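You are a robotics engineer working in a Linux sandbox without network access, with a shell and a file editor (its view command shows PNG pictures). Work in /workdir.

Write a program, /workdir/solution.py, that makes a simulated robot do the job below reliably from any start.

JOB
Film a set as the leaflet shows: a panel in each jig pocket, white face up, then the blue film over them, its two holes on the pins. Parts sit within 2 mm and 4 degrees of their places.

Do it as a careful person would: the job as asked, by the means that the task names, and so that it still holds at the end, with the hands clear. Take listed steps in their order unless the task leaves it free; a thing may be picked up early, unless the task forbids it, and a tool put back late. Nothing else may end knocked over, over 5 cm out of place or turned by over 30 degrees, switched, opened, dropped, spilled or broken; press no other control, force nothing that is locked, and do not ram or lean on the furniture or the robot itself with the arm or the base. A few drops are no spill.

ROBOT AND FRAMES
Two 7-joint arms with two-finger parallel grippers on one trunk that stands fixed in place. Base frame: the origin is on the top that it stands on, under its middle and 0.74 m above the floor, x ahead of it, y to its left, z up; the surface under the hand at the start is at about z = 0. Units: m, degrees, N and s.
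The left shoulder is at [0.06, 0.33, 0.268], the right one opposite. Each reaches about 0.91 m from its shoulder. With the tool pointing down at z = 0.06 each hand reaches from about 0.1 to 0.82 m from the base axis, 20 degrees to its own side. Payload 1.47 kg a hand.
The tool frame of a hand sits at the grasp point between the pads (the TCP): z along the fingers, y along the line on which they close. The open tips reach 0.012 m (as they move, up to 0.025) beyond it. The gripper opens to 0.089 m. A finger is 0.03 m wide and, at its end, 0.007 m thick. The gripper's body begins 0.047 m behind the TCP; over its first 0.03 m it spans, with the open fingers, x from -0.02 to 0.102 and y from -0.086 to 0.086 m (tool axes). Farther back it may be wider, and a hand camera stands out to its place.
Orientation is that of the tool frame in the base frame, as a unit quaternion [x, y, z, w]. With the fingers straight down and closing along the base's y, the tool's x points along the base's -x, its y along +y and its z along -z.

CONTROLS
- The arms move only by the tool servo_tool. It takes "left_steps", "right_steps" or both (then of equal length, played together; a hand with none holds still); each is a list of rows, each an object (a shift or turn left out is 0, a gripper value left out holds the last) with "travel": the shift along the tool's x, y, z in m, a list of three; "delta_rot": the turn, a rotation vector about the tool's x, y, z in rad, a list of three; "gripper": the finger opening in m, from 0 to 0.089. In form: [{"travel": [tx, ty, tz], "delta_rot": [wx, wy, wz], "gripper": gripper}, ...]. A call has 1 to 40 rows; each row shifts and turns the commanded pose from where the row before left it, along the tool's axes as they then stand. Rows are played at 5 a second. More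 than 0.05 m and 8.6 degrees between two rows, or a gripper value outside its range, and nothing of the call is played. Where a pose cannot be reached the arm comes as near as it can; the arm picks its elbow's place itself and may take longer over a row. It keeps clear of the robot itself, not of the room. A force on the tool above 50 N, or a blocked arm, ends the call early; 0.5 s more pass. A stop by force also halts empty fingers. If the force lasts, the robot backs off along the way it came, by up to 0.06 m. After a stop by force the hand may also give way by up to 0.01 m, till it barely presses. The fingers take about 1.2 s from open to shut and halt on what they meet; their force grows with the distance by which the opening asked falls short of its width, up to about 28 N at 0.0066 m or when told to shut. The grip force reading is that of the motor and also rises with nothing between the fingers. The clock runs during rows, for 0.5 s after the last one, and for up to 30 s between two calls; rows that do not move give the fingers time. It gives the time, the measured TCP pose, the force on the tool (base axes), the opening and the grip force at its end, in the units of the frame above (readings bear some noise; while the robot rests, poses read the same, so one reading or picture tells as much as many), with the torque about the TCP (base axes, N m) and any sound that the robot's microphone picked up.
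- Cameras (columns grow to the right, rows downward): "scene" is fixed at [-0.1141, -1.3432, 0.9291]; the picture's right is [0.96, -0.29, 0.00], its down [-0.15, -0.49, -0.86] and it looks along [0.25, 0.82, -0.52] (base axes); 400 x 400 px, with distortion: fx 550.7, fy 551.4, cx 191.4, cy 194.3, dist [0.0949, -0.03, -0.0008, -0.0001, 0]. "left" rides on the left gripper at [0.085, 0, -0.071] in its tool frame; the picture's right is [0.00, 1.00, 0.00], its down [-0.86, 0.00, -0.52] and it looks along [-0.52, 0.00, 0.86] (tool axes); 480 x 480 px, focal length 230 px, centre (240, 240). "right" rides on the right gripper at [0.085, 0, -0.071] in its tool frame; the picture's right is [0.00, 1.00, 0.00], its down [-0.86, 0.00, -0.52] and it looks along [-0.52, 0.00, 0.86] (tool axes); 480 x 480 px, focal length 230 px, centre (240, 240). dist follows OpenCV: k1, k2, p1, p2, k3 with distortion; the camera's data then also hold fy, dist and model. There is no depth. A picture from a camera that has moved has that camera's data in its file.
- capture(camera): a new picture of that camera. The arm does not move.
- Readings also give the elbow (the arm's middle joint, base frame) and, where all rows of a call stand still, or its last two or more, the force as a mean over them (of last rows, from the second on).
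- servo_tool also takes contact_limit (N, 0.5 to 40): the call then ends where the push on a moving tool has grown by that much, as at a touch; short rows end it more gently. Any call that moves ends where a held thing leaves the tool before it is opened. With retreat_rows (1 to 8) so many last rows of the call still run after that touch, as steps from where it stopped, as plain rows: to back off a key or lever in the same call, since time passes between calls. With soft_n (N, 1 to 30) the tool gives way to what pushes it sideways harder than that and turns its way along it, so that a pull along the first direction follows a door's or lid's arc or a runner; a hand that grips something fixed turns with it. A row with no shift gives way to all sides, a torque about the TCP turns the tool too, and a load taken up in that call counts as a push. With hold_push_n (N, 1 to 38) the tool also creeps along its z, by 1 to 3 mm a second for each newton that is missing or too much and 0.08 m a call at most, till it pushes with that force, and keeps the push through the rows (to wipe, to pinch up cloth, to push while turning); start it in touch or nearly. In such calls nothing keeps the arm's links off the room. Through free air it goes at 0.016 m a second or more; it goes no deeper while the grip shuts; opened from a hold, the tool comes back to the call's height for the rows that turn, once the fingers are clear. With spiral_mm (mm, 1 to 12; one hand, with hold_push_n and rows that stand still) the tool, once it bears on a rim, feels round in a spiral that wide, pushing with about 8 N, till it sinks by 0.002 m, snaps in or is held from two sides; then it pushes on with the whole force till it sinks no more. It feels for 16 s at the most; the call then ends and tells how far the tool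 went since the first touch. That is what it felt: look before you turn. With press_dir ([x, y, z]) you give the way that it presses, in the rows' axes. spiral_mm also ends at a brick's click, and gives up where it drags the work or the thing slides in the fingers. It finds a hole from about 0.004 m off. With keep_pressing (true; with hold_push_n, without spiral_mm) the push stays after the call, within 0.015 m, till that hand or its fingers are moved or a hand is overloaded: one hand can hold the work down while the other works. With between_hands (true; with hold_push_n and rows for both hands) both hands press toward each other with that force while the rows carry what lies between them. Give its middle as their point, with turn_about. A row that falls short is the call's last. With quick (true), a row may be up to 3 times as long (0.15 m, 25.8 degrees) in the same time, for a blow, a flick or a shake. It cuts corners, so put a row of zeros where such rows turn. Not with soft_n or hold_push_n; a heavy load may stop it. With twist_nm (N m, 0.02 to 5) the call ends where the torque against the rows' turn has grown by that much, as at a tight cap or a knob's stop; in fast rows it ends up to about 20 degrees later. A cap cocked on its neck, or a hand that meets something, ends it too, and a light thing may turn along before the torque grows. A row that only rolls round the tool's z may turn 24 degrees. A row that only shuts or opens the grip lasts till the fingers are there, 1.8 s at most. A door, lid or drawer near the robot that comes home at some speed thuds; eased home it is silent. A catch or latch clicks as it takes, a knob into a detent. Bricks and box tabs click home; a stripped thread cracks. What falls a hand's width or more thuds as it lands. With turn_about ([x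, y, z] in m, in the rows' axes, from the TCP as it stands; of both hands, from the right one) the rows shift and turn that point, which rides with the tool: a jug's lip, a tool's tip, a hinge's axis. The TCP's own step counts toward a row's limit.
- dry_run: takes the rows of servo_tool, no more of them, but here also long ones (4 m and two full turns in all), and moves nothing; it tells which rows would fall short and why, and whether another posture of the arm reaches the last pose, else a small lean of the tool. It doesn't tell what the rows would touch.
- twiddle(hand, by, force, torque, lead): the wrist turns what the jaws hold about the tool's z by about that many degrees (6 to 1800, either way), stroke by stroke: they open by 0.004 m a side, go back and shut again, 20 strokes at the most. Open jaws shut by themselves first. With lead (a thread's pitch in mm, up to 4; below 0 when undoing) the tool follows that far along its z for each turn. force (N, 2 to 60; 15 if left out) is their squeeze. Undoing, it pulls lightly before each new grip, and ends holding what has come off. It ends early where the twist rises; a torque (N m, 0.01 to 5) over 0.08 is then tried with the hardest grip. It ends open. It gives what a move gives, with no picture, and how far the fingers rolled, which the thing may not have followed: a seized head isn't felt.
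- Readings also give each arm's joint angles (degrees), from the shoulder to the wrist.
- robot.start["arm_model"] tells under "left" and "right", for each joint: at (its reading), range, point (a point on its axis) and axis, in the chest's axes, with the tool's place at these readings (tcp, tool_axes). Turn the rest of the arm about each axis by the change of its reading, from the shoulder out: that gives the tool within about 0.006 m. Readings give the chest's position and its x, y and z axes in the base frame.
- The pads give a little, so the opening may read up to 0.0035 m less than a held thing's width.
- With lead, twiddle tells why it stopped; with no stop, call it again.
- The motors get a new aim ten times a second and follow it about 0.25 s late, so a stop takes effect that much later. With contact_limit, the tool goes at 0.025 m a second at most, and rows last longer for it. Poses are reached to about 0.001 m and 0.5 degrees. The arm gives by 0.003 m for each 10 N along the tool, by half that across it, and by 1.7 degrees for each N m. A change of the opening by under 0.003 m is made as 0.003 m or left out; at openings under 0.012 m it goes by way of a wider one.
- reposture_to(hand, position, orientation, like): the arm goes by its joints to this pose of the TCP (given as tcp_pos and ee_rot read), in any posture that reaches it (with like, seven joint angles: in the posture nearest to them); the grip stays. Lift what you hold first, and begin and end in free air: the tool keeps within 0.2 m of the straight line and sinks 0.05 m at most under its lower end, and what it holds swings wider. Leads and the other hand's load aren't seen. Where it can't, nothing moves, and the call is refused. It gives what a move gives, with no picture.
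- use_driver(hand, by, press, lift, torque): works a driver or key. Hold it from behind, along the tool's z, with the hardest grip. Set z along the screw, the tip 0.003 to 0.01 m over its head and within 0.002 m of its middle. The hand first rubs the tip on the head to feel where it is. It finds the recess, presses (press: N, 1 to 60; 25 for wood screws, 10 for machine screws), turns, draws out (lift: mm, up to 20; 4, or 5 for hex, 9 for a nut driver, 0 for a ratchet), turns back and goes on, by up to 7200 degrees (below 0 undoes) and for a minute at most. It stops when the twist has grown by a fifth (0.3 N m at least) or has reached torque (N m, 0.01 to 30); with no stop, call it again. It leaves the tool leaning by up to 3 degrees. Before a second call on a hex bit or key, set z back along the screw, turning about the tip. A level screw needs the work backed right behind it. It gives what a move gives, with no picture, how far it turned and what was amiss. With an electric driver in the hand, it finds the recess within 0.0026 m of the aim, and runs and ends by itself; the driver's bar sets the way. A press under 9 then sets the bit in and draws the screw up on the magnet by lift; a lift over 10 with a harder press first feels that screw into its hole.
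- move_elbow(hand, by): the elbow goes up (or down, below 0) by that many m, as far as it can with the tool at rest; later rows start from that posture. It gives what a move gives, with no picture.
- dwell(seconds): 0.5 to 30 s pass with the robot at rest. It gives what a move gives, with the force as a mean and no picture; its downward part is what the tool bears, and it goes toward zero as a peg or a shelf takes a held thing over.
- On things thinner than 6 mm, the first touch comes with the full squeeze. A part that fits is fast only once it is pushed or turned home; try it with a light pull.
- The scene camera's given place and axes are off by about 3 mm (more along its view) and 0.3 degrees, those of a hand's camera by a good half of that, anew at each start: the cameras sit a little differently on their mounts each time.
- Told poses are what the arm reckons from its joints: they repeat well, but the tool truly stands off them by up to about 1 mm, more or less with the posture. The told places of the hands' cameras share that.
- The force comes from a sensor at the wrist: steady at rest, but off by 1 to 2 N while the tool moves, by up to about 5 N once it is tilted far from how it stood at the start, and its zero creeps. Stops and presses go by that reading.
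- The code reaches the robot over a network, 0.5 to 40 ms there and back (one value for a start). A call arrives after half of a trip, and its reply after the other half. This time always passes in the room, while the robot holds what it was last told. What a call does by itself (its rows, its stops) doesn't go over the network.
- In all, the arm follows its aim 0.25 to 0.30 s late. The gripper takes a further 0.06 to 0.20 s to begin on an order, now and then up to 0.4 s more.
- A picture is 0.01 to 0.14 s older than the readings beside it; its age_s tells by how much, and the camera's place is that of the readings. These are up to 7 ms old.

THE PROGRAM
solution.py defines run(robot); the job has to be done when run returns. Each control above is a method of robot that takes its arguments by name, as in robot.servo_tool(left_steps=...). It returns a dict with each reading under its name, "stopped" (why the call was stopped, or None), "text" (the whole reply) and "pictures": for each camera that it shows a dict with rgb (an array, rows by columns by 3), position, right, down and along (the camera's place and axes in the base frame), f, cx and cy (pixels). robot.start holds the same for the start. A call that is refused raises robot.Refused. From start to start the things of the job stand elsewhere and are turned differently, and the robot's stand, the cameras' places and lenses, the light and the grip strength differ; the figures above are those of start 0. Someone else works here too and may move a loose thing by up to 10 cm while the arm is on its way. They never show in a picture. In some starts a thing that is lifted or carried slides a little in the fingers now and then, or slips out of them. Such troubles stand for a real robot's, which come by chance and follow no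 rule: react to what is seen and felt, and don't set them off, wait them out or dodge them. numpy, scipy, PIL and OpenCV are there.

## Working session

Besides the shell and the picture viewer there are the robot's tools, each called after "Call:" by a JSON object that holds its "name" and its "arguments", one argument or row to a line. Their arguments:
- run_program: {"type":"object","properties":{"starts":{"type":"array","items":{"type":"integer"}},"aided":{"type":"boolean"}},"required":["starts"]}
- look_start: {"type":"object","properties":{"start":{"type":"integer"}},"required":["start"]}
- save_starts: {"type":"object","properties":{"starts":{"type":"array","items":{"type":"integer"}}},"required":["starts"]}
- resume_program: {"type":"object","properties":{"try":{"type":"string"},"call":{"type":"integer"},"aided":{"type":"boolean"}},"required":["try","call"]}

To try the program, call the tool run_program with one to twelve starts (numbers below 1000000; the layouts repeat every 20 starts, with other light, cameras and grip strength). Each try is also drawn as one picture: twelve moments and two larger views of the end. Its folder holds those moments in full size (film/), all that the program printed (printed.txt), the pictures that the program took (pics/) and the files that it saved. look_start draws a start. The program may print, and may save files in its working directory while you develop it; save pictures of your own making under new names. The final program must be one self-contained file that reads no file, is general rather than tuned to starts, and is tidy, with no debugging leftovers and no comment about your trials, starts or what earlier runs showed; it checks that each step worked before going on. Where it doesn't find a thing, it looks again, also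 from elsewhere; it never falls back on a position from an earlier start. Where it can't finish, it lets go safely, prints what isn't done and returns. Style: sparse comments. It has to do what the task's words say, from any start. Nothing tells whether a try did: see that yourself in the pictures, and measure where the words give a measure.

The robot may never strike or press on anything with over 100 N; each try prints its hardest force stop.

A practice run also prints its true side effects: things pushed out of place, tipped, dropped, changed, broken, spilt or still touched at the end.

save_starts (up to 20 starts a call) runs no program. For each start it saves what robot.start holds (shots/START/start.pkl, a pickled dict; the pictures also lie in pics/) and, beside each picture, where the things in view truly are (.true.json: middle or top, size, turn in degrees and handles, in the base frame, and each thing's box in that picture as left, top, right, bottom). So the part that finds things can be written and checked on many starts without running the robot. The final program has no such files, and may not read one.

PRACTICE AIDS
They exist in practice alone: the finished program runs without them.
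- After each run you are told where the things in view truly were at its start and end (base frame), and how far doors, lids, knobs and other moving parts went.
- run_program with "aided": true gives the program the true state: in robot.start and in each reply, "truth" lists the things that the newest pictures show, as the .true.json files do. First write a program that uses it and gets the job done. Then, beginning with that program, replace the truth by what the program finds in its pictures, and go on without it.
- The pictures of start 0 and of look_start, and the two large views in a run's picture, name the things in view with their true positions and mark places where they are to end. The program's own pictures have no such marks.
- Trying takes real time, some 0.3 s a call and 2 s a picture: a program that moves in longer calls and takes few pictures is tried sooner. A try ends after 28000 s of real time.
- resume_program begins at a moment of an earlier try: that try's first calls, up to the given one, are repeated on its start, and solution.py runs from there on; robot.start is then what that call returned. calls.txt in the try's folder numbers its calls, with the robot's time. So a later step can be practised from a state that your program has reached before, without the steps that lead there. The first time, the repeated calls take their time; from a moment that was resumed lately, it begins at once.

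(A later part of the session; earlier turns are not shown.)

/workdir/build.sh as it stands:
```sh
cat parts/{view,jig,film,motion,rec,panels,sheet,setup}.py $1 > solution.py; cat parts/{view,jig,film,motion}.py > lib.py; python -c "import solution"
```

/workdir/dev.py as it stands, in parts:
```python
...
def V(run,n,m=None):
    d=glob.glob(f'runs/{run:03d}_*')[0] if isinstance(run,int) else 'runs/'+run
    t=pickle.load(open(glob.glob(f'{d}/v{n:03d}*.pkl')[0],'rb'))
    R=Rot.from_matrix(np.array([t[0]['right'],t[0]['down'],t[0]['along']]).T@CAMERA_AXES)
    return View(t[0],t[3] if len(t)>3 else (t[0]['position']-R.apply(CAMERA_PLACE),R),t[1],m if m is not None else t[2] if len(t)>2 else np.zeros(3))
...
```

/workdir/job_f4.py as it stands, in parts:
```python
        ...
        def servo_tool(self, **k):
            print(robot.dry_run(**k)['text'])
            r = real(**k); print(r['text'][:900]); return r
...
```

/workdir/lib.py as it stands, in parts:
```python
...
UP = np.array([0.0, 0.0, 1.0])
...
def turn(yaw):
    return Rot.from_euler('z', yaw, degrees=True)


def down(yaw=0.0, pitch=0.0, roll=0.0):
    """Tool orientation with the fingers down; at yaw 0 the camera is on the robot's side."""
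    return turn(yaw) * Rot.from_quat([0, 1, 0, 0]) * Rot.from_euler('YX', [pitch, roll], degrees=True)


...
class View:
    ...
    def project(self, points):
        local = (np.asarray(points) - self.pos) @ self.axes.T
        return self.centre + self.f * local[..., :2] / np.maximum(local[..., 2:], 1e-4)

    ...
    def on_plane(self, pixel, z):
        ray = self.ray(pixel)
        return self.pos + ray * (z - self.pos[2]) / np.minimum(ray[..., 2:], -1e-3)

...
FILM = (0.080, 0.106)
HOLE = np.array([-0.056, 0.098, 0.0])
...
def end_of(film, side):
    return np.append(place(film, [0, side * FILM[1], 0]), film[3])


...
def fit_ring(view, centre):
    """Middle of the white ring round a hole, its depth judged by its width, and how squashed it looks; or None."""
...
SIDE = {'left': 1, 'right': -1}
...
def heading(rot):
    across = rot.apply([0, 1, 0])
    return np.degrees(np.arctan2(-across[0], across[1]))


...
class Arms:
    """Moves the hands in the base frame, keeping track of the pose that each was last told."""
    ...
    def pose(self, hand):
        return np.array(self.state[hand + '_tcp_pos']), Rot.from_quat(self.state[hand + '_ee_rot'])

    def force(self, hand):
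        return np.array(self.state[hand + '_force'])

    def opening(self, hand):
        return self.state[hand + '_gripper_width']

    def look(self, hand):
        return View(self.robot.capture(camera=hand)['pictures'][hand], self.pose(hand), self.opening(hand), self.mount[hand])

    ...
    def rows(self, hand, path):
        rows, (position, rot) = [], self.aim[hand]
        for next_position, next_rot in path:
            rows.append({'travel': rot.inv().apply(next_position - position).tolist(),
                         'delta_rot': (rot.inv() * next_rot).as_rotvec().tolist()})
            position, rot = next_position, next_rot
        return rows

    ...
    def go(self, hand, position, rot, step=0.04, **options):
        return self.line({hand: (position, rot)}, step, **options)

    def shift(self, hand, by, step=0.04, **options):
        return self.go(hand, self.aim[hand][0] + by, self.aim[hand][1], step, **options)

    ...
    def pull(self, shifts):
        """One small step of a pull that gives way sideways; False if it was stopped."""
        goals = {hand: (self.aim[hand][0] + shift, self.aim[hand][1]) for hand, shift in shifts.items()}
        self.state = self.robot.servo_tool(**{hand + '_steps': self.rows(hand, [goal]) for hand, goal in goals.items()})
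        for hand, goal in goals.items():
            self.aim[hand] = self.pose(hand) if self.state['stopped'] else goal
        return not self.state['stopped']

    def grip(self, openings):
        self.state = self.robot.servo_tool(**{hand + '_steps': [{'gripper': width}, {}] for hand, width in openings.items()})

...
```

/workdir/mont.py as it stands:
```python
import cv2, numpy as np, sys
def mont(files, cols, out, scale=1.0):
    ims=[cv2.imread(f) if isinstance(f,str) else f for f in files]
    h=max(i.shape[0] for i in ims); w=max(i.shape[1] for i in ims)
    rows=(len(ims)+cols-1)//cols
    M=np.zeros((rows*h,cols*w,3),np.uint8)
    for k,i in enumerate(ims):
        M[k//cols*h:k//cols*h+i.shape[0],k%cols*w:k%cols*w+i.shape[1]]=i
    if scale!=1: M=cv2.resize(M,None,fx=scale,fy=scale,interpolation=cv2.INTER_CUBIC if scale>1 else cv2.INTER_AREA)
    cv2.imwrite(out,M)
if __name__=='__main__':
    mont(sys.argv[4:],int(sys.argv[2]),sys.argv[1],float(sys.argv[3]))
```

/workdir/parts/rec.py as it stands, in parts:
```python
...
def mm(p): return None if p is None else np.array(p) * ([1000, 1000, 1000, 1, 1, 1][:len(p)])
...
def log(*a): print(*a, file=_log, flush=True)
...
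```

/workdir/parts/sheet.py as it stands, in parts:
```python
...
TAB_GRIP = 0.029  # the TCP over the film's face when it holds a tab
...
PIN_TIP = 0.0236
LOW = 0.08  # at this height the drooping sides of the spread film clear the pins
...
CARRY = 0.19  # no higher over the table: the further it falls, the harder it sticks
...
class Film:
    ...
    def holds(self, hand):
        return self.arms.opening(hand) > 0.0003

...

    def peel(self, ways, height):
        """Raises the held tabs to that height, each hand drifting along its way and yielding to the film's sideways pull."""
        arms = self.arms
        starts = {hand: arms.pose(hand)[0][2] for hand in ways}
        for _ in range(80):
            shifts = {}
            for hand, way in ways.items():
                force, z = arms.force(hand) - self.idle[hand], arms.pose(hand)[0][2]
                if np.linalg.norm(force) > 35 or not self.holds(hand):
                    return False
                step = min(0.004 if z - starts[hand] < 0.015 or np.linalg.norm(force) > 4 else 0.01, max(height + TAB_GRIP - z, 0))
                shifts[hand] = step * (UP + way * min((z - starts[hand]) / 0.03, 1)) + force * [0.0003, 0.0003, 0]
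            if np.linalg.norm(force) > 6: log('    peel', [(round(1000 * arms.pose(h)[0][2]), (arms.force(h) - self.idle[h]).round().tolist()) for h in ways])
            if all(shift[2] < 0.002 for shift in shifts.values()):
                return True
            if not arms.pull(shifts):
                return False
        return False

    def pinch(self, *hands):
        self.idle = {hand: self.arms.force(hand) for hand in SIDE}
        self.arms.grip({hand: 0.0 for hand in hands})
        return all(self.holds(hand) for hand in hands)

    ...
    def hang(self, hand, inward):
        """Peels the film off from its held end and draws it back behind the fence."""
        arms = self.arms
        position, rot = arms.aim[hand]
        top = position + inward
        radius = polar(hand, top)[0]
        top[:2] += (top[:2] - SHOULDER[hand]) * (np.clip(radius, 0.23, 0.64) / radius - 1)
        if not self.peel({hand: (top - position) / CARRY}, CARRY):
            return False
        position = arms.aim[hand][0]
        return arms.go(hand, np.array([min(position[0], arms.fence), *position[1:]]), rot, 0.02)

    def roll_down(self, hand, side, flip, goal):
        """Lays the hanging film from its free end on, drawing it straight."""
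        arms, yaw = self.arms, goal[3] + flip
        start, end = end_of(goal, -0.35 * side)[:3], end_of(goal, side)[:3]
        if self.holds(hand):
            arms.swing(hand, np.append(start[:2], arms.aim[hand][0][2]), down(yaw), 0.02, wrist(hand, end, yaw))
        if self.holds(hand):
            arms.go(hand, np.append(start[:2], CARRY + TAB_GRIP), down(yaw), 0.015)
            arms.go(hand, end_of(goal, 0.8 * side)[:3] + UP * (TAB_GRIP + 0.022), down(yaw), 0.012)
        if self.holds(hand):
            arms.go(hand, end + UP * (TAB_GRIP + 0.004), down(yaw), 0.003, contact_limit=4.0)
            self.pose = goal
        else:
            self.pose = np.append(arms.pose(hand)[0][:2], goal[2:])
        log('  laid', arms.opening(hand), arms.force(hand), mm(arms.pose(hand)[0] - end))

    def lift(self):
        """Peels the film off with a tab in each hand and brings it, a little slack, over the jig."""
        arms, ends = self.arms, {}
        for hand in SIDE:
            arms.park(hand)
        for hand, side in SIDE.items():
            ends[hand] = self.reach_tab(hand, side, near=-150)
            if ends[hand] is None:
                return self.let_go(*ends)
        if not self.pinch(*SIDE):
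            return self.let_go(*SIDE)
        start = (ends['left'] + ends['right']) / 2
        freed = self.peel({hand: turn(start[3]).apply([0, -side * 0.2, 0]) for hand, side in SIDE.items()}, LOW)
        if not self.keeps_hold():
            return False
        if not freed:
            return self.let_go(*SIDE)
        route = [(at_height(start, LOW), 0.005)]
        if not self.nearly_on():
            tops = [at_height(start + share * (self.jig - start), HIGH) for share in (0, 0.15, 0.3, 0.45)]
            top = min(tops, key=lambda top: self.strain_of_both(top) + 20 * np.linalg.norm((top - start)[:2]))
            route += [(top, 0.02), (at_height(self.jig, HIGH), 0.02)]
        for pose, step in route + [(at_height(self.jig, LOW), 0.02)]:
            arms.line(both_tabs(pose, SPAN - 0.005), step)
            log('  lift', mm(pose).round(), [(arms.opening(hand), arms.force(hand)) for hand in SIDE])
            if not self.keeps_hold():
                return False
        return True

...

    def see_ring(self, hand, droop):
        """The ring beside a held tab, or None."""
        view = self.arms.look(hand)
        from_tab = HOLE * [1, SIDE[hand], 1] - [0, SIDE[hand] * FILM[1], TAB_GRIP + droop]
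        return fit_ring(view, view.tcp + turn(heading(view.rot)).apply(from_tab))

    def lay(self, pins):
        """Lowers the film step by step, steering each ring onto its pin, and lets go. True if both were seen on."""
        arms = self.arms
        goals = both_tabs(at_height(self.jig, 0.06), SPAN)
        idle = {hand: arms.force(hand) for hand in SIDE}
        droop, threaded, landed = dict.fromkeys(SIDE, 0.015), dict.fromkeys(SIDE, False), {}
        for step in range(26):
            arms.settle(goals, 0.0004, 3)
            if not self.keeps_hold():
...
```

View /workdir/v/a.png

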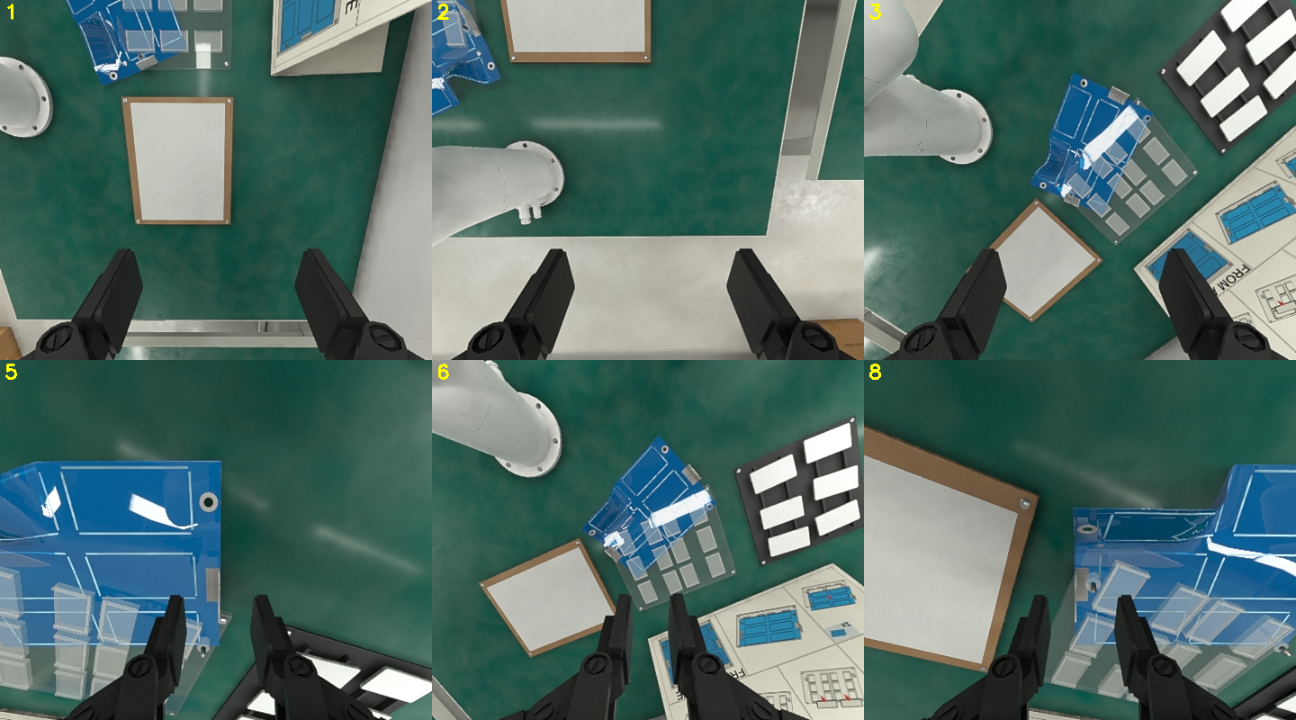

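```bash
cd /workdir && sed -n 14,26p runs/053_start0/calls.txt | tr '\n' ';'; cat > job_a.py <<'E'

def run(robot):
    arms = Arms(robot)
    hand = 'right'
    p0, r0 = arms.pose(hand)
    inward = turn(21.2).apply([0, -1, 0]); axis = np.cross(UP, inward)
    def push(way, limit, n=20, spin=None):
        for k in range(n):
            aim = arms.aim[hand][0] + way * 0.002
            rot = arms.aim[hand][1] if spin is None else Rot.from_rotvec(spin) * arms.aim[hand][1]
            arms.state = robot.servo_tool(**{hand + '_steps': arms.rows(hand, [(aim, rot)])})
            arms.aim[hand] = aim, rot
            if arms.state['stopped'] or np.linalg.norm(arms.force(hand)) > limit: break
        log('   push', k, mm(arms.pose(hand)[0] - p0).round(), arms.force(hand), arms.state['right_ft_torque'], arms.opening(hand), arms.state['stopped'])
    def home(w=0.04):
        arms.grip({hand: w}); arms.aim[hand] = arms.pose(hand); arms.go(hand, p0, r0, 0.004)
    def test(name):
        home(); arms.grip({hand: 0.0}); log(name); push(UP, 26, 10)
    test('first')
    for _ in range(2):
        arms.state = robot.dwell(seconds=30); log('   dwell', arms.force(hand), mm(arms.pose(hand)[0] - p0).round())
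    for name, way in (('in', inward), ('out', -inward)):
        home(); arms.shift(hand, UP * 0.018, 0.01); arms.shift(hand, way * 0.016, 0.005); push(way, 42)
        arms.shift(hand, -way * 0.02, 0.005); test('after pry ' + name)
    for s in (1, -1):
        home(); arms.grip({hand: 0.0}); push(0 * UP, 40, 8, UP * 0.04 * s); test('after twist')
    for s in (1, -1):
        home(); arms.grip({hand: 0.0}); push(UP * 0.5, 15, 8); push(0 * UP, 40, 8, inward * 0.04 * s); push(UP, 28, 6); test('after roll')
    home()
E
bash build.sh job_a.py
```

```text
14 25.9 s capture;15 30.4 s servo_tool;16 30.4 s capture;17 32.5 s servo_tool;18 35.5 s servo_tool;19 37.2 s servo_tool;20 37.2 s capture;21 38.4 s servo_tool;22 38.4 s capture;23 39.3 s servo_tool;24 42.1 s servo_tool;25 42.8 s servo_tool;26 44.8 s servo_tool;
```

Call:
{"name": "resume_program", "arguments": {
  "try": "053_start0",
  "call": 25
}}

```text
start 0: the program ran to its end; ended at 270 s after 163 calls; force stops 1, the hardest at 53 N; side effects: none; picture: runs/054_start0/film.png
truly, at the start (base frame, m): framed light panel middle [0.409, 0.145, 0.014], turned -87.0 degrees; framed light panel middle [0.417, 0.051, 0.014], turned -95.0 degrees; framed light panel middle [0.345, 0.151, 0.014], turned -95.0 degrees; framed light panel middle [0.358, 0.05, 0.014], turned -92.0 degrees; framed light panel middle [0.276, 0.148, 0.014], turned -92.0 degrees; framed light panel middle [0.287, 0.05, 0.014], turned -88.0 degrees; blue tabbed film middle [0.259, -0.183, 0.022], turned -69.0 degrees; filming leaflet middle [0.603, -0.077, 0.133], turned -88.0 degrees
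truly, at the end (base frame, m): framed light panel middle [0.409, 0.145, 0.014], turned -87.0 degrees; framed light panel middle [0.417, 0.051, 0.014], turned -95.0 degrees; framed light panel middle [0.345, 0.151, 0.014], turned -95.0 degrees; framed light panel middle [0.358, 0.05, 0.014], turned -92.0 degrees; framed light panel middle [0.276, 0.148, 0.014], turned -92.0 degrees; framed light panel middle [0.287, 0.05, 0.014], turned -88.0 degrees; blue tabbed film middle [0.259, -0.18, 0.023], turned -69.0 degrees; filming leaflet middle [0.603, -0.077, 0.133], turned -88.0 degrees
  [short] right [218.2 -82.8  35.6] 5.1 0.3  [17.7, -11.9, 45.0, 164.1, 19.7, 25.2, -157.2]
  [short] right [218.2 -82.8  35.6] 8.9 0.6  [20.5, -13.0, 41.9, 164.1, 19.7, 26.3, -156.9]
  [short] right [218.2 -82.8  35.6] 4.1 1.8  [22.6, -10.1, 39.0, 164.2, 16.7, 24.0, -156.9]
  [short] right [218.2 -82.8  35.6] 10.6 1.2  [24.1, -12.2, 38.3, 164.0, 18.4, 26.0, -157.0]
```

```bash
cd /workdir && grep -v "view\|short" runs/054_start0/log.txt | cut -c1-150 | head -50
```

```text
first
   push 3 [ 2. -3. -0.] [ 13.4   2.4 -25.5] [0.04, -0.21, 0.1] 0.0012 None
   dwell [  9.   -0.7 -15.5] [ 2. -3.  3.]
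   dwell [ 7.4 -2.9 -8.2] [ 2. -3.  5.]
   push 19 [ 19. -49.  20.] [ 0.  -0.2  0.2] [0.02, 0.01, 0.0] 0.04 None
after pry in
   push 3 [ 1. -3. -0.] [ 13.5   2.6 -24.9] [0.09, -0.16, 0.1] 0.0012 None
   push 19 [-20.  56.  27.] [-0.1 -0.4  0.2] [0.07, -0.01, 0.01] 0.04 None
after pry out
   push 9 [-0. -1. 20.] [-0.2 -0.3  0. ] [0.04, -0.02, -0.01] 0.026 None
   push 7 [ 1. -4. -0.] [ 3.6 -7.6  3.1] [-0.04, -0.02, -0.72] 0.0068 None
after twist
   push 3 [ 2. -3.  0.] [ 16.9  -5.3 -21.3] [-0.06, -0.3, -0.27] 0.0012 None
   push 7 [ 0. -1.  8.] [ 15.4 -17.    0.4] [-0.26, -0.31, 0.56] 0.0072 None
after twist
   push 0 [ 1. -3.  0.] [ 19.1 -21.9  -3.2] [-0.29, -0.37, 0.31] 0.0012 None
   push 0 [ 1. -2.  2.] [ 22.  -30.3   5. ] [-0.52, -0.32, 0.33] 0.0012 None
   push 7 [-4. -4. -0.] [  4.  -35.5  19.7] [-0.62, 0.11, 0.02] 0.0012 None
   push 0 [-4. -4. -0.] [  5.6 -31.6   7. ] [-0.49, -0.04, 0.04] 0.0012 None
after roll
   push 6 [ 6. -1. 17.] [-1.7 -2.1  0.2] [-0.02, 0.12, 0.07] 0.0008 stopped in row 1 (right hand): the held thing left the tool; the commanded pose is
   push 5 [ 1. -3. -1.] [  8.9   0.  -12.4] [0.01, 0.07, 0.2] 0.0012 None
   push 7 [ 6. -1.  2.] [ 15.6  -1.8 -15.6] [0.23, -0.64, 0.2] 0.0012 None
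   push 0 [ 6. -1.  2.] [ 17.2   0.8 -22.9] [0.22, -0.57, 0.2] 0.0012 None
after roll
   push 4 [-4. -5.  5.] [ 13.7  -2.7 -24.8] [0.01, -0.14, 0.05] 0.0012 None
```

```bash
cd /workdir && python - <<'E'
s=open('job_a.py').read()
a=s.index("    test('first')")
s=s[:a]+'''    out = turn(21.2).apply([-1, 0, 0])
    home(); arms.grip({hand: 0.0}); push(out, 35, 10); test('after slide')
    for name, way in (('in', inward), ('out', -inward)):
        home(); arms.shift(hand, UP * 0.009, 0.01); arms.shift(hand, way * 0.016, 0.005); push(way, 40, 14)
        arms.shift(hand, -way * 0.02, 0.005); test('after pry ' + name)
    home()
'''
open('job_a.py','w').write(s)
E
bash build.sh job_a.py
```

```text
(no output)
```

Call:
{"name": "resume_program", "arguments": {
  "try": "053_start0",
  "call": 25
}}

```text
start 0: the program ran to its end; ended at 114 s after 70 calls; force stops 0; side effects: none; picture: runs/055_start0/film.png
truly, at the start (base frame, m): framed light panel middle [0.409, 0.145, 0.014], turned -87.0 degrees; framed light panel middle [0.417, 0.051, 0.014], turned -95.0 degrees; framed light panel middle [0.345, 0.151, 0.014], turned -95.0 degrees; framed light panel middle [0.358, 0.05, 0.014], turned -92.0 degrees; framed light panel middle [0.276, 0.148, 0.014], turned -92.0 degrees; framed light panel middle [0.287, 0.05, 0.014], turned -88.0 degrees; blue tabbed film middle [0.259, -0.183, 0.022], turned -69.0 degrees; filming leaflet middle [0.603, -0.077, 0.133], turned -88.0 degrees
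truly, at the end (base frame, m): framed light panel middle [0.409, 0.145, 0.014], turned -87.0 degrees; framed light panel middle [0.417, 0.051, 0.014], turned -95.0 degrees; framed light panel middle [0.345, 0.151, 0.014], turned -95.0 degrees; framed light panel middle [0.358, 0.05, 0.014], turned -92.0 degrees; framed light panel middle [0.276, 0.148, 0.014], turned -92.0 degrees; framed light panel middle [0.287, 0.05, 0.014], turned -88.0 degrees; blue tabbed film middle [0.259, -0.18, 0.023], turned -69.0 degrees; filming leaflet middle [0.603, -0.077, 0.133], turned -88.0 degrees
  [short] right [218.2 -82.8  35.6] 12.4 1.8  [16.6, -11.8, 47.1, 164.5, 22.5, 26.6, -158.7]
  [short] right [218.2 -82.8  35.6] 10.0 0.6  [16.9, -13.2, 46.2, 163.6, 22.0, 27.0, -159.3]
  [short] right [218.2 -82.8  35.6] 8.5 0.6  [18.0, -13.0, 44.4, 163.6, 20.5, 27.5, -157.9]
  [short] right [218.2 -82.8  35.6] 9.4 0.3  [19.5, -12.8, 42.8, 163.8, 20.5, 26.8, -157.9]
```

```bash
cd /workdir && grep -v "view\|short" runs/055_start0/log.txt | cut -c1-150 | head -50
```

```text
   push 9 [-6. -5.  2.] [33.5  0.2 -8.5] [-0.04, -0.57, 0.04] 0.0012 None
after slide
   push 3 [-10.  -7.  -2.] [ 18.3  -3.4 -23.9] [-0.09, -0.12, -0.06] 0.0012 None
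   push 13 [ 10. -24.  15.] [-18.   32.2 -11.2] [0.41, 0.15, -0.11] 0.046 None
after pry in
   push 3 [ 1. -3.  0.] [ 13.4   2.1 -25. ] [0.06, -0.22, 0.11] 0.0012 None
   push 9 [-8. 20. 15.] [ 22.4 -33.7   4.5] [-0.7, -0.43, 0.3] 0.0476 None
after pry out
   push 3 [ 1. -3.  0.] [ 15.3  -2.8 -23.4] [-0.06, -0.2, 0.04] 0.0012 None
```

```bash
cd /workdir && grep "  lay .* left" runs/053_start2/log.txt | cut -c1-110 | awk 'NR<=26 && (NR<=8 || NR%4==0)'; grep "view" runs/053_start2/log.txt | grep -n "left_see_ring\|on_pins" | sed -n '1p;4p;8p;16p;26,31p' | cut -c1-60
```

```text
  lay 0 left 60.0 (array([ 5. ,  0.8, 42. ]), 0.01) [ 0.2 -2.8 -0.1]  
  lay 1 left 47.6 (array([-2.1,  1.1, 34.2]), -0.01) [-1.8 -1.  -0.1]  
  lay 2 left 43.0 (array([-1.2,  0.6, 31.4]), -0.03) [-3.1 -0.1 -0.1]  
  lay 3 left 40.0 (array([-1.3, -0.4, 30.6]), -0.03) [-3.4  0.2  0. ]  
  lay 4 left 37.0 (array([-1. , -0.7, 29.4]), -0.04) [-3.  -0.3  0. ]  
  lay 5 left 34.0 (array([-0.7,  0.1, 29.2]), -0.02) [-2.9 -1.4  0. ]  
  lay 6 left 31.0 (array([ 0.2,  0. , 28.1]), -0.01) [-2.6 -1.4  0. ]  
  lay 7 left 28.0 (array([-0.3,  0.2, 26.8]), 0.01) [-2.5 -0.9  0. ]  
  lay 11 left 21.3 (array([-0.3, -0.1, 26.4]), 0.08) [-3.8 -0.3  4.3]  L
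  lay 15 left 21.3 (array([-0.6, -0.3, 26.5]), 0.08) [-1.4 -1.7  2.8]  L
  lay 19 left 21.3 (array([-0.6, -0.2, 26.9]), 0.09) [-1.9  0.2  3.8]  L
  lay 23 left 21.3 (array([-0.1, -0.3, 26.3]), 0.08) [-2.9 -1.7  3.5]  L
46:  [view] v045_left_see_ring t=333
52:  [view] v051_left_see_ring t=340
60:  [view] v059_left_see_ring t=350
76:  [view] v075_left_see_ring t=369
96:  [view] v095_left_see_ring t=391
98:  [view] v097_left_on_pins t=403
99:  [view] v098_left_on_pins t=404
100:  [view] v099_left_on_pins t=405
101:  [view] v100_left_on_pins t=407
107:  [view] v106_left_see_ring t=461
```

```bash
cd /workdir && grep "  lay .* right" runs/053_start2/log.txt | cut -c1-110 | awk 'NR<=12 && NR%2==1'; grep "  lay .* left" runs/053_start2/log.txt | cut -c1-110 | awk 'NR>=9 && NR<=11 || NR>26'; python - <<'E'
from dev import *
ims=[]
for n in (51,59,95):
    v=V('053_start2',n); ims.append(cv2.resize(v.rgb[110:270,160:320,::-1],None,fx=2,fy=2,interpolation=cv2.INTER_CUBIC))
v=V('053_start2',97); c=v.project([0.294,0.028,0.016]).astype(int); ims.append(cv2.resize(v.rgb[c[1]-40:c[1]+40,c[0]-40:c[0]+40,::-1],None,fx=4,fy=4,interpolation=cv2.INTER_CUBIC))
cv2.imwrite('v/a.png',np.hstack(ims))
E
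```

```text
  lay 0 right 60.0 (array([ 7.4,  0.1, 37.6]), 0.01) [-0.3  2.6  0. ]  
  lay 2 right 49.0 (array([ 0.3,  0.2, 28.2]), -0.0) [ 3.4 -0.4  0. ]  
  lay 4 right 43.0 (array([ 1. , -0.7, 26.3]), -0.02) [ 3.3 -0.3  0.1]  
  lay 6 right 38.0 (array([ 1.3, -0.2, 25.8]), -0.03) [ 2.5  1.2 -0.5]  
  lay 8 right 32.0 (array([ 0.2,  0.1, 22.6]), -0.03) [ 2.9 -0.1  0. ]  
  lay 10 right 26.0 (array([-0.4, -0.8, 19.8]), -0.02) [2.1 0.2 0.1] T 
  lay 8 left 25.0 (array([ 0.6,  0.5, 28.6]), 0.06) [-2.9 -0.7 -0.2]  
  lay 9 left 22.0 (array([ 0.1, -0.5, 26.3]), 0.09) [-3.1 -0.2  2.2]  
  lay 10 left 21.3 (array([-0.6, -0.3, 26. ]), 0.08) [-2.2 -1.6  2.6]  L
  lay 0 left 60.0 None [-0.2 -6.9  0.1]  
  lay 1 left 58.0 None [-3.2 -4.1  0.2]  
  lay 2 left 56.0 None [-3.3 -5.5  0. ]  
  lay 3 left 54.0 None [-3.1 -3.6  0.2]  
  lay 4 left 52.0 None [-2.2 -3.7  0.3]  
  lay 5 left 50.0 None [-1.8 -1.4  0.5]  
  lay 6 left 48.0 None [-2.2 -3.6  0.3]  
  lay 7 left 46.0 None [-2.1 -3.2  0.2]  
  lay 8 left 44.0 None [-1.4 -2.9  0.3]  
  lay 9 left 42.0 None [-0.6 -2.   0.5]  
  lay 10 left 40.0 None [-1.  -2.5  0.2]  
  lay 11 left 38.0 None [-1.3 -2.6  0.3]  
  lay 12 left 36.0 None [-1.3 -2.4  0.1]  
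  lay 13 left 34.0 None [-1.5 -2.2  0.4]  
  lay 14 left 32.0 None [-1.2 -2.   0.4]  
  lay 15 left 30.0 None [-2.1 -1.5  0.6]  
  lay 16 left 28.0 None [-2.3 -3.1  0.3]  
  lay 17 left 26.0 None [-1.7 -1.5  0.6]  
  lay 18 left 24.0 (array([-0.2, -1.1, 27.5]), -0.02) [-4.  -0.9  2.5]  L
  lay 19 left 24.0 (array([-0.6, -1.1, 27.2]), -0.02) [-1.6 -2.9  0.5]  
  lay 20 left 21.0 (array([-0.5, -0.2, 25.2]), -0.01) [-4.2 -1.3  2.7]  L
  lay 21 left 21.0 (array([-1.4, -0.2, 22.8]), -0.01) [-0.3 -3.4  0.5]  
  lay 22 left 20.3 (array([-1.2, -0.1, 22.7]), -0.01) [-3.5 -3.   1.6]  
  lay 23 left 19.6 None [-2.4 -3.6  2.1]  
  lay 24 left 18.9 (array([-1.8, -0.3, 21.9]), 0.01) [-0.9 -1.9  2.4] T L
  lay 25 left 18.9 (array([-1.1, -0.2, 21.2]), -0.0) [-1.5 -2.4  1.5] T 
```

View /workdir/v/a.png

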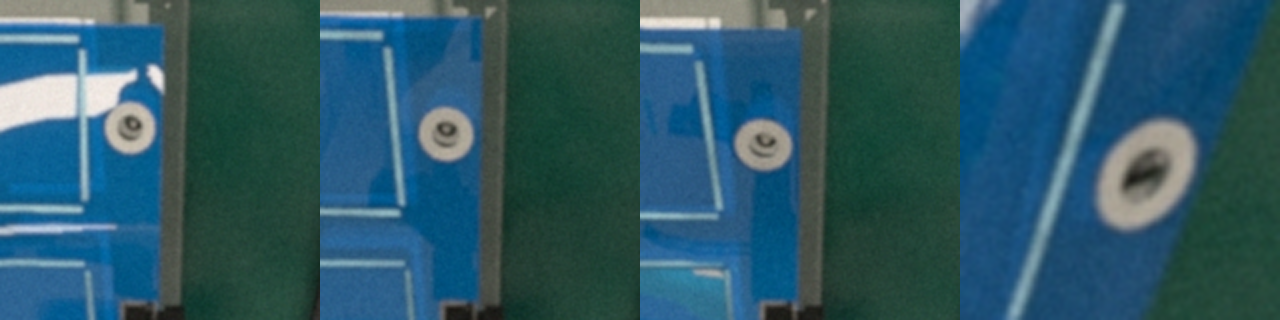

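```bash
cd /workdir && python - <<'E'
s=open('parts/sheet.py').read()
a=s.index('    def peel(self'); b=s.index('    def pinch')
s=s[:a]+'''    def follow(self, ways, height, floor):
        """Raises or lowers the held tabs to a height. Each drifts along its way as it rises, and yields to the film's pull."""
        arms = self.arms
        for _ in range(80):
            shifts = {}
            for hand, way in ways.items():
                force, z = arms.force(hand) - self.idle[hand], arms.pose(hand)[0][2] - TAB_GRIP
                if np.linalg.norm(force) > 35 or not self.holds(hand):
                    return False
                most = 0.004 if z - floor < 0.015 or np.linalg.norm(force) > 4 else 0.01
                step = np.clip(height - z, -min(most, 0.006) * (force[2] < 2.5), most)
                shifts[hand] = step * (UP + way * np.clip((z - floor) / 0.03, 0, 1)) + force * [0.0003, 0.0003, 0]
            if np.linalg.norm(force) > 4: log('    peel', [(round(1000 * arms.pose(h)[0][2]), (arms.force(h) - self.idle[h]).round().tolist()) for h in ways])
            if all(np.abs(shift).max() < 0.0012 for shift in shifts.values()):
                return True
            if not arms.pull(shifts):
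                return False
        return False

'''+s[b:]
s=s.replace("        if not self.peel({hand: (top - position) / CARRY}, CARRY):","        floor = position[2] - TAB_GRIP\n        if floor < CARRY and not self.follow({hand: (top - position) / CARRY}, CARRY, floor):")
s=s.replace("freed = self.peel({hand: turn(start[3]).apply([0, -side * 0.2, 0]) for hand, side in SIDE.items()}, LOW)","freed = self.follow({hand: turn(start[3]).apply([0, -side * 0.2, 0]) for hand, side in SIDE.items()}, LOW, start[2])")
s=s.replace('''            arms.go(hand, end_of(goal, 0.8 * side)[:3] + UP * (TAB_GRIP + 0.022), down(yaw), 0.012)
        if self.holds(hand):
            arms.go(hand, end + UP * (TAB_GRIP + 0.004), down(yaw), 0.003, contact_limit=4.0)
            self.pose = goal
        else:
            self.pose = np.append(arms.pose(hand)[0][:2], goal[2:])
''','''            self.idle[hand] = arms.force(hand)
            arms.go(hand, end_of(goal, 0.68 * side)[:3] + UP * (TAB_GRIP + 0.07), down(yaw), 0.012)
        laid = self.follow({hand: turn(goal[3]).apply([0, -side * 0.5, 0])}, end[2] + 0.004, end[2] - 0.005)
        self.pose = goal if laid else np.append(arms.pose(hand)[0][:2], goal[2:])
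''')
a=s.index('    def see_ring'); b=s.index('    def lay(')
s=s[:a]+'''    def see_ring(self, hand, droop):
        """The ring beside a held tab, or None. Its size gives its height only roughly, so the pin's tip bounds that."""
        view = self.arms.look(hand)
        for sag in (droop, 0.0, 0.02):
            from_tab = HOLE * [1, SIDE[hand], 1] - [0, SIDE[hand] * FILM[1], TAB_GRIP + sag]
            ring = fit_ring(view, view.tcp + turn(heading(view.rot)).apply(from_tab))
            if ring is not None:
                highest = max(view.tcp[2] - TAB_GRIP - 0.012, PIN_TIP)
                return np.append(view.on_plane(view.project(ring[:3]), min(ring[2], highest))[:2], ring[2:])
        return None

'''+s[b:]
open('parts/sheet.py','w').write(s)
E
bash build.sh
```

```text
(no output)
```

Call:
{"name": "run_program", "arguments": {
  "starts": [2,16,17,1,14,19]
}}

```text
start 2: the program ran to its end; ended at 374 s after 306 calls; force stops 0; side effects: none; picture: runs/056_start2/film.png
truly, at the start (base frame, m): framed light panel middle [0.419, 0.251, 0.014], turned -90.0 degrees; framed light panel middle [0.417, 0.155, 0.014], turned -80.0 degrees; framed light panel middle [0.349, 0.253, 0.014], turned -92.0 degrees; framed light panel middle [0.346, 0.157, 0.014], turned -94.0 degrees; framed light panel middle [0.283, 0.252, 0.014], turned -88.0 degrees; framed light panel middle [0.286, 0.154, 0.014], turned -91.0 degrees; blue tabbed film middle [0.618, -0.46, 0.013], turned -6.0 degrees; filming leaflet middle [0.625, -0.052, 0.133], turned -89.0 degrees
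truly, at the end (base frame, m): blue tabbed film middle [0.351, -0.07, 0.028], turned -90.0 degrees
  [short] left [388.14 -30.   329.42] 4.0 0.3  [20.4, 12.1, 25.8, 85.3, 5.4, 94.1, -134.0]
Done: six panels are seated and the film lies on both pins.

start 16: the program ran to its end; ended at 391 s after 339 calls; force stops 0; side effects: none; picture: runs/056_start16/film.png
truly, at the start (base frame, m): framed light panel middle [0.428, 0.351, 0.014], turned -88.0 degrees; framed light panel middle [0.417, 0.249, 0.014], turned -90.0 degrees; framed light panel middle [0.361, 0.348, 0.014], turned -99.0 degrees; framed light panel middle [0.35, 0.246, 0.014], turned -91.0 degrees; framed light panel middle [0.276, 0.349, 0.014], turned -81.0 degrees; framed light panel middle [0.293, 0.248, 0.014], turned -85.0 degrees; blue tabbed film middle [0.436, -0.498, 0.013], turned -160.0 degrees; filming leaflet middle [0.606, -0.019, 0.133], turned -88.0 degrees
truly, at the end (base frame, m): blue tabbed film middle [0.35, 0.03, 0.028], turned -90.0 degrees
Done: six panels are seated and the film lies on both pins.

start 17: the program ran to its end; ended at 396 s after 316 calls; force stops 0; side effects: none; picture: runs/056_start17/film.png
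truly, at the start (base frame, m): framed light panel middle [0.36, 0.196, 0.014], turned -85.0 degrees; framed light panel middle [0.373, 0.1, 0.014], turned -87.0 degrees; framed light panel middle [0.299, 0.202, 0.014], turned -92.0 degrees; framed light panel middle [0.3, 0.096, 0.014], turned -91.0 degrees; framed light panel middle [0.239, 0.198, 0.014], turned -92.0 degrees; framed light panel middle [0.233, 0.101, 0.014], turned -90.0 degrees; blue tabbed film middle [0.021, -0.545, 0.013], turned 133.0 degrees; filming leaflet middle [0.551, -0.078, 0.133], turned -85.0 degrees
truly, at the end (base frame, m): blue tabbed film middle [0.301, -0.121, 0.028], turned -90.0 degrees
Done: six panels are seated and the film lies on both pins.

start 1: the program ran to its end; ended at 398 s after 332 calls; force stops 0; side effects: none; picture: runs/056_start1/film.png
truly, at the start (base frame, m): framed light panel middle [0.424, 0.295, 0.014], turned -95.0 degrees; framed light panel middle [0.417, 0.199, 0.014], turned -90.0 degrees; framed light panel middle [0.349, 0.302, 0.014], turned -92.0 degrees; framed light panel middle [0.351, 0.198, 0.014], turned -93.0 degrees; framed light panel middle [0.285, 0.297, 0.014], turned -86.0 degrees; framed light panel middle [0.282, 0.197, 0.014], turned -90.0 degrees; blue tabbed film middle [0.216, -0.538, 0.013], turned 99.0 degrees; filming leaflet middle [0.592, -0.114, 0.133], turned -97.0 degrees
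truly, at the end (base frame, m): blue tabbed film middle [0.35, -0.021, 0.027], turned -90.0 degrees
Done: six panels are seated and the film lies on both pins.

start 14: the program ran to its end; ended at 388 s after 318 calls; force stops 0; side effects: none; picture: runs/056_start14/film.png
truly, at the start (base frame, m): framed light panel middle [0.319, 0.295, 0.014], turned -86.0 degrees; framed light panel middle [0.317, 0.199, 0.014], turned -90.0 degrees; framed light panel middle [0.253, 0.297, 0.014], turned -91.0 degrees; framed light panel middle [0.255, 0.199, 0.014], turned -86.0 degrees; framed light panel middle [0.19, 0.298, 0.014], turned -90.0 degrees; framed light panel middle [0.185, 0.196, 0.014], turned -91.0 degrees; blue tabbed film middle [0.409, -0.361, 0.016], turned -7.0 degrees; filming leaflet middle [0.487, 0.015, 0.133], turned -91.0 degrees
truly, at the end (base frame, m): blue tabbed film middle [0.251, -0.02, 0.028], turned -90.0 degrees
  [short] right [189.86 298.3   63.  ] 215.5 0.2 (row 2: the arm would meet the other arm; short by 0.026 m and 0.0 degrees) [45.9, 21.3, 37.3, 92.3, -11.7, 51.0, -5.4]
Done: six panels are seated and the film lies on both pins.

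start 19: the program ran to its end; ended at 386 s after 314 calls; force stops 0; side effects: none; picture: runs/056_start19/film.png
truly, at the start (base frame, m): framed light panel middle [0.328, 0.243, 0.014], turned -88.0 degrees; framed light panel middle [0.317, 0.149, 0.014], turned -90.0 degrees; framed light panel middle [0.249, 0.252, 0.014], turned -92.0 degrees; framed light panel middle [0.261, 0.154, 0.014], turned -93.0 degrees; framed light panel middle [0.186, 0.246, 0.014], turned -93.0 degrees; framed light panel middle [0.176, 0.148, 0.014], turned -82.0 degrees; blue tabbed film middle [-0.013, -0.539, 0.013], turned -34.0 degrees; filming leaflet middle [0.488, -0.019, 0.133], turned -86.0 degrees
truly, at the end (base frame, m): blue tabbed film middle [0.25, -0.071, 0.028], turned -90.0 degrees
  [short] left [388.14 -30.   329.42] 4.4 0.5  [23.4, 12.3, 21.7, 84.6, 6.3, 94.5, -134.6]
  no fit in hand
Done: six panels are seated and the film lies on both pins.
```

```bash
cd /workdir && for d in runs/056_*; do echo "== $d lay steps $(grep -c '  lay .* left' $d/log.txt) peak $(grep '    peel' $d/log.txt | grep -o '\-\?[0-9]*\.0\]' | tr -d ']' | sort -n | sed -n '1p;$p' | tr '\n' ' ')"; grep "  laid\|  check\|strain" $d/log.txt | cut -c1-90; done; grep -v "view" runs/056_start14/log.txt | grep -B4 -A5 "meet the other" | cut -c1-220
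```

```text
== runs/056_start1 lay steps 14 peak -17.0 0.0 
  strain 1045.5798196263072 False
  laid 0.0008 [-1.1 -2.5 -0.2] [ -3.14 -13.28  33.1 ]
  strain 0.41808298690132384 False
  strain 0.4336707904450745 False
  check {1: array([1.21]), -1: array([0.58])}
== runs/056_start14 lay steps 13 peak -1.0 -0.0 
  strain 182.20425498281972 False
  laid 0.0008 [ 1.  -3.4  0.1] [  3.14 -11.88  33.2 ]
  strain 5.877085212192474 False
  strain 5.977349003738796 False
  check {1: array([0.76]), -1: array([0.98])}
== runs/056_start16 lay steps 17 peak -18.0 0.0 
  strain 176.35183566729052 False
  laid 0.0008 [1. 2. 0.] [ 3.24 13.88 33.9 ]
  strain 0 False
  strain 0 False
  check {1: array([0.44]), -1: array([0.64])}
== runs/056_start17 lay steps 13 peak -17.0 14.0 
  strain 667.0122131734067 False
  strain 670.7863990245781 False
  laid 0.0013 [ 0.7 -2.9  3.9] [ -0.66 -10.04  39.8 ]
  strain 0.04506831538192714 False
  check {1: array([0.62]), -1: array([0.71])}
== runs/056_start19 lay steps 13 peak -18.0 11.0 
  strain 179.64392536527816 False
  strain 179.96285033233107 False
  laid 0.0008 [0.7 0.4 2.5] [ 1.42  5.62 40.2 ]
  strain 1.5329891448311272 False
  check {1: array([0.61]), -1: array([1.11])}
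== runs/056_start2 lay steps 13 peak -19.0 -0.0 
  strain 267.6278210139636 False
  laid 0.0007 [-2.3 -1.1 -0.3] [ -8.41 -15.14  33.9 ]
  strain 1.9546657472736373 False
  strain 2.0661388827184304 False
  check {1: array([0.69]), -1: array([0.65])}
  held [ -9.11  -0.36  19.99  90.47  -1.1  140.83] off [0.39 0.48] [0.05 0.13 0.26] jig [249.47 -19.82  -0.1   -0.01]
  touch [0.03 0.1  0.76]
  placed (array([-0.41,  0.56, -0.13]), array([ 0.01, -1.29,  0.55])) True
choose [190. 299.  15.   0.] Grip(hand='right', yaw=-90, pitch=20, width=0.038, cost=3) [27.8, 17.7, 8.6, 8.4, 16.9, 14.4, 61.0, 18.6, 11.3]
  [short] right [189.86 298.3   63.  ] 215.5 0.2 (row 2: the arm would meet the other arm; short by 0.026 m and 0.0 degrees) [45.9, 21.3, 37.3, 92.3, -11.7, 51.0, -5.4]
panel [189.86 298.54  15.     0.  ] -> [189.52 299.32  17.84  -0.71   0.19   0.59]
seated [np.True_, np.True_, np.True_, np.True_, False, False] [array([319., 295.,  15.,   3.]), array([190., 299.,  15.,   0.])]
choose [190. 299.  15.   0.] Grip(hand='left', yaw=-90, pitch=40, width=0.038, cost=2) [27.8, 17.7, 8.6, 11.4, 16.9, 14.4, 61.0, 18.6, 11.3]
panel [189.86 298.54  15.     0.  ] -> [189.9  298.22  14.73  -0.46  -0.33  -0.28]
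  down [ 0.04 -0.45  0.57] [-0.1  0.9 -0.5]
```

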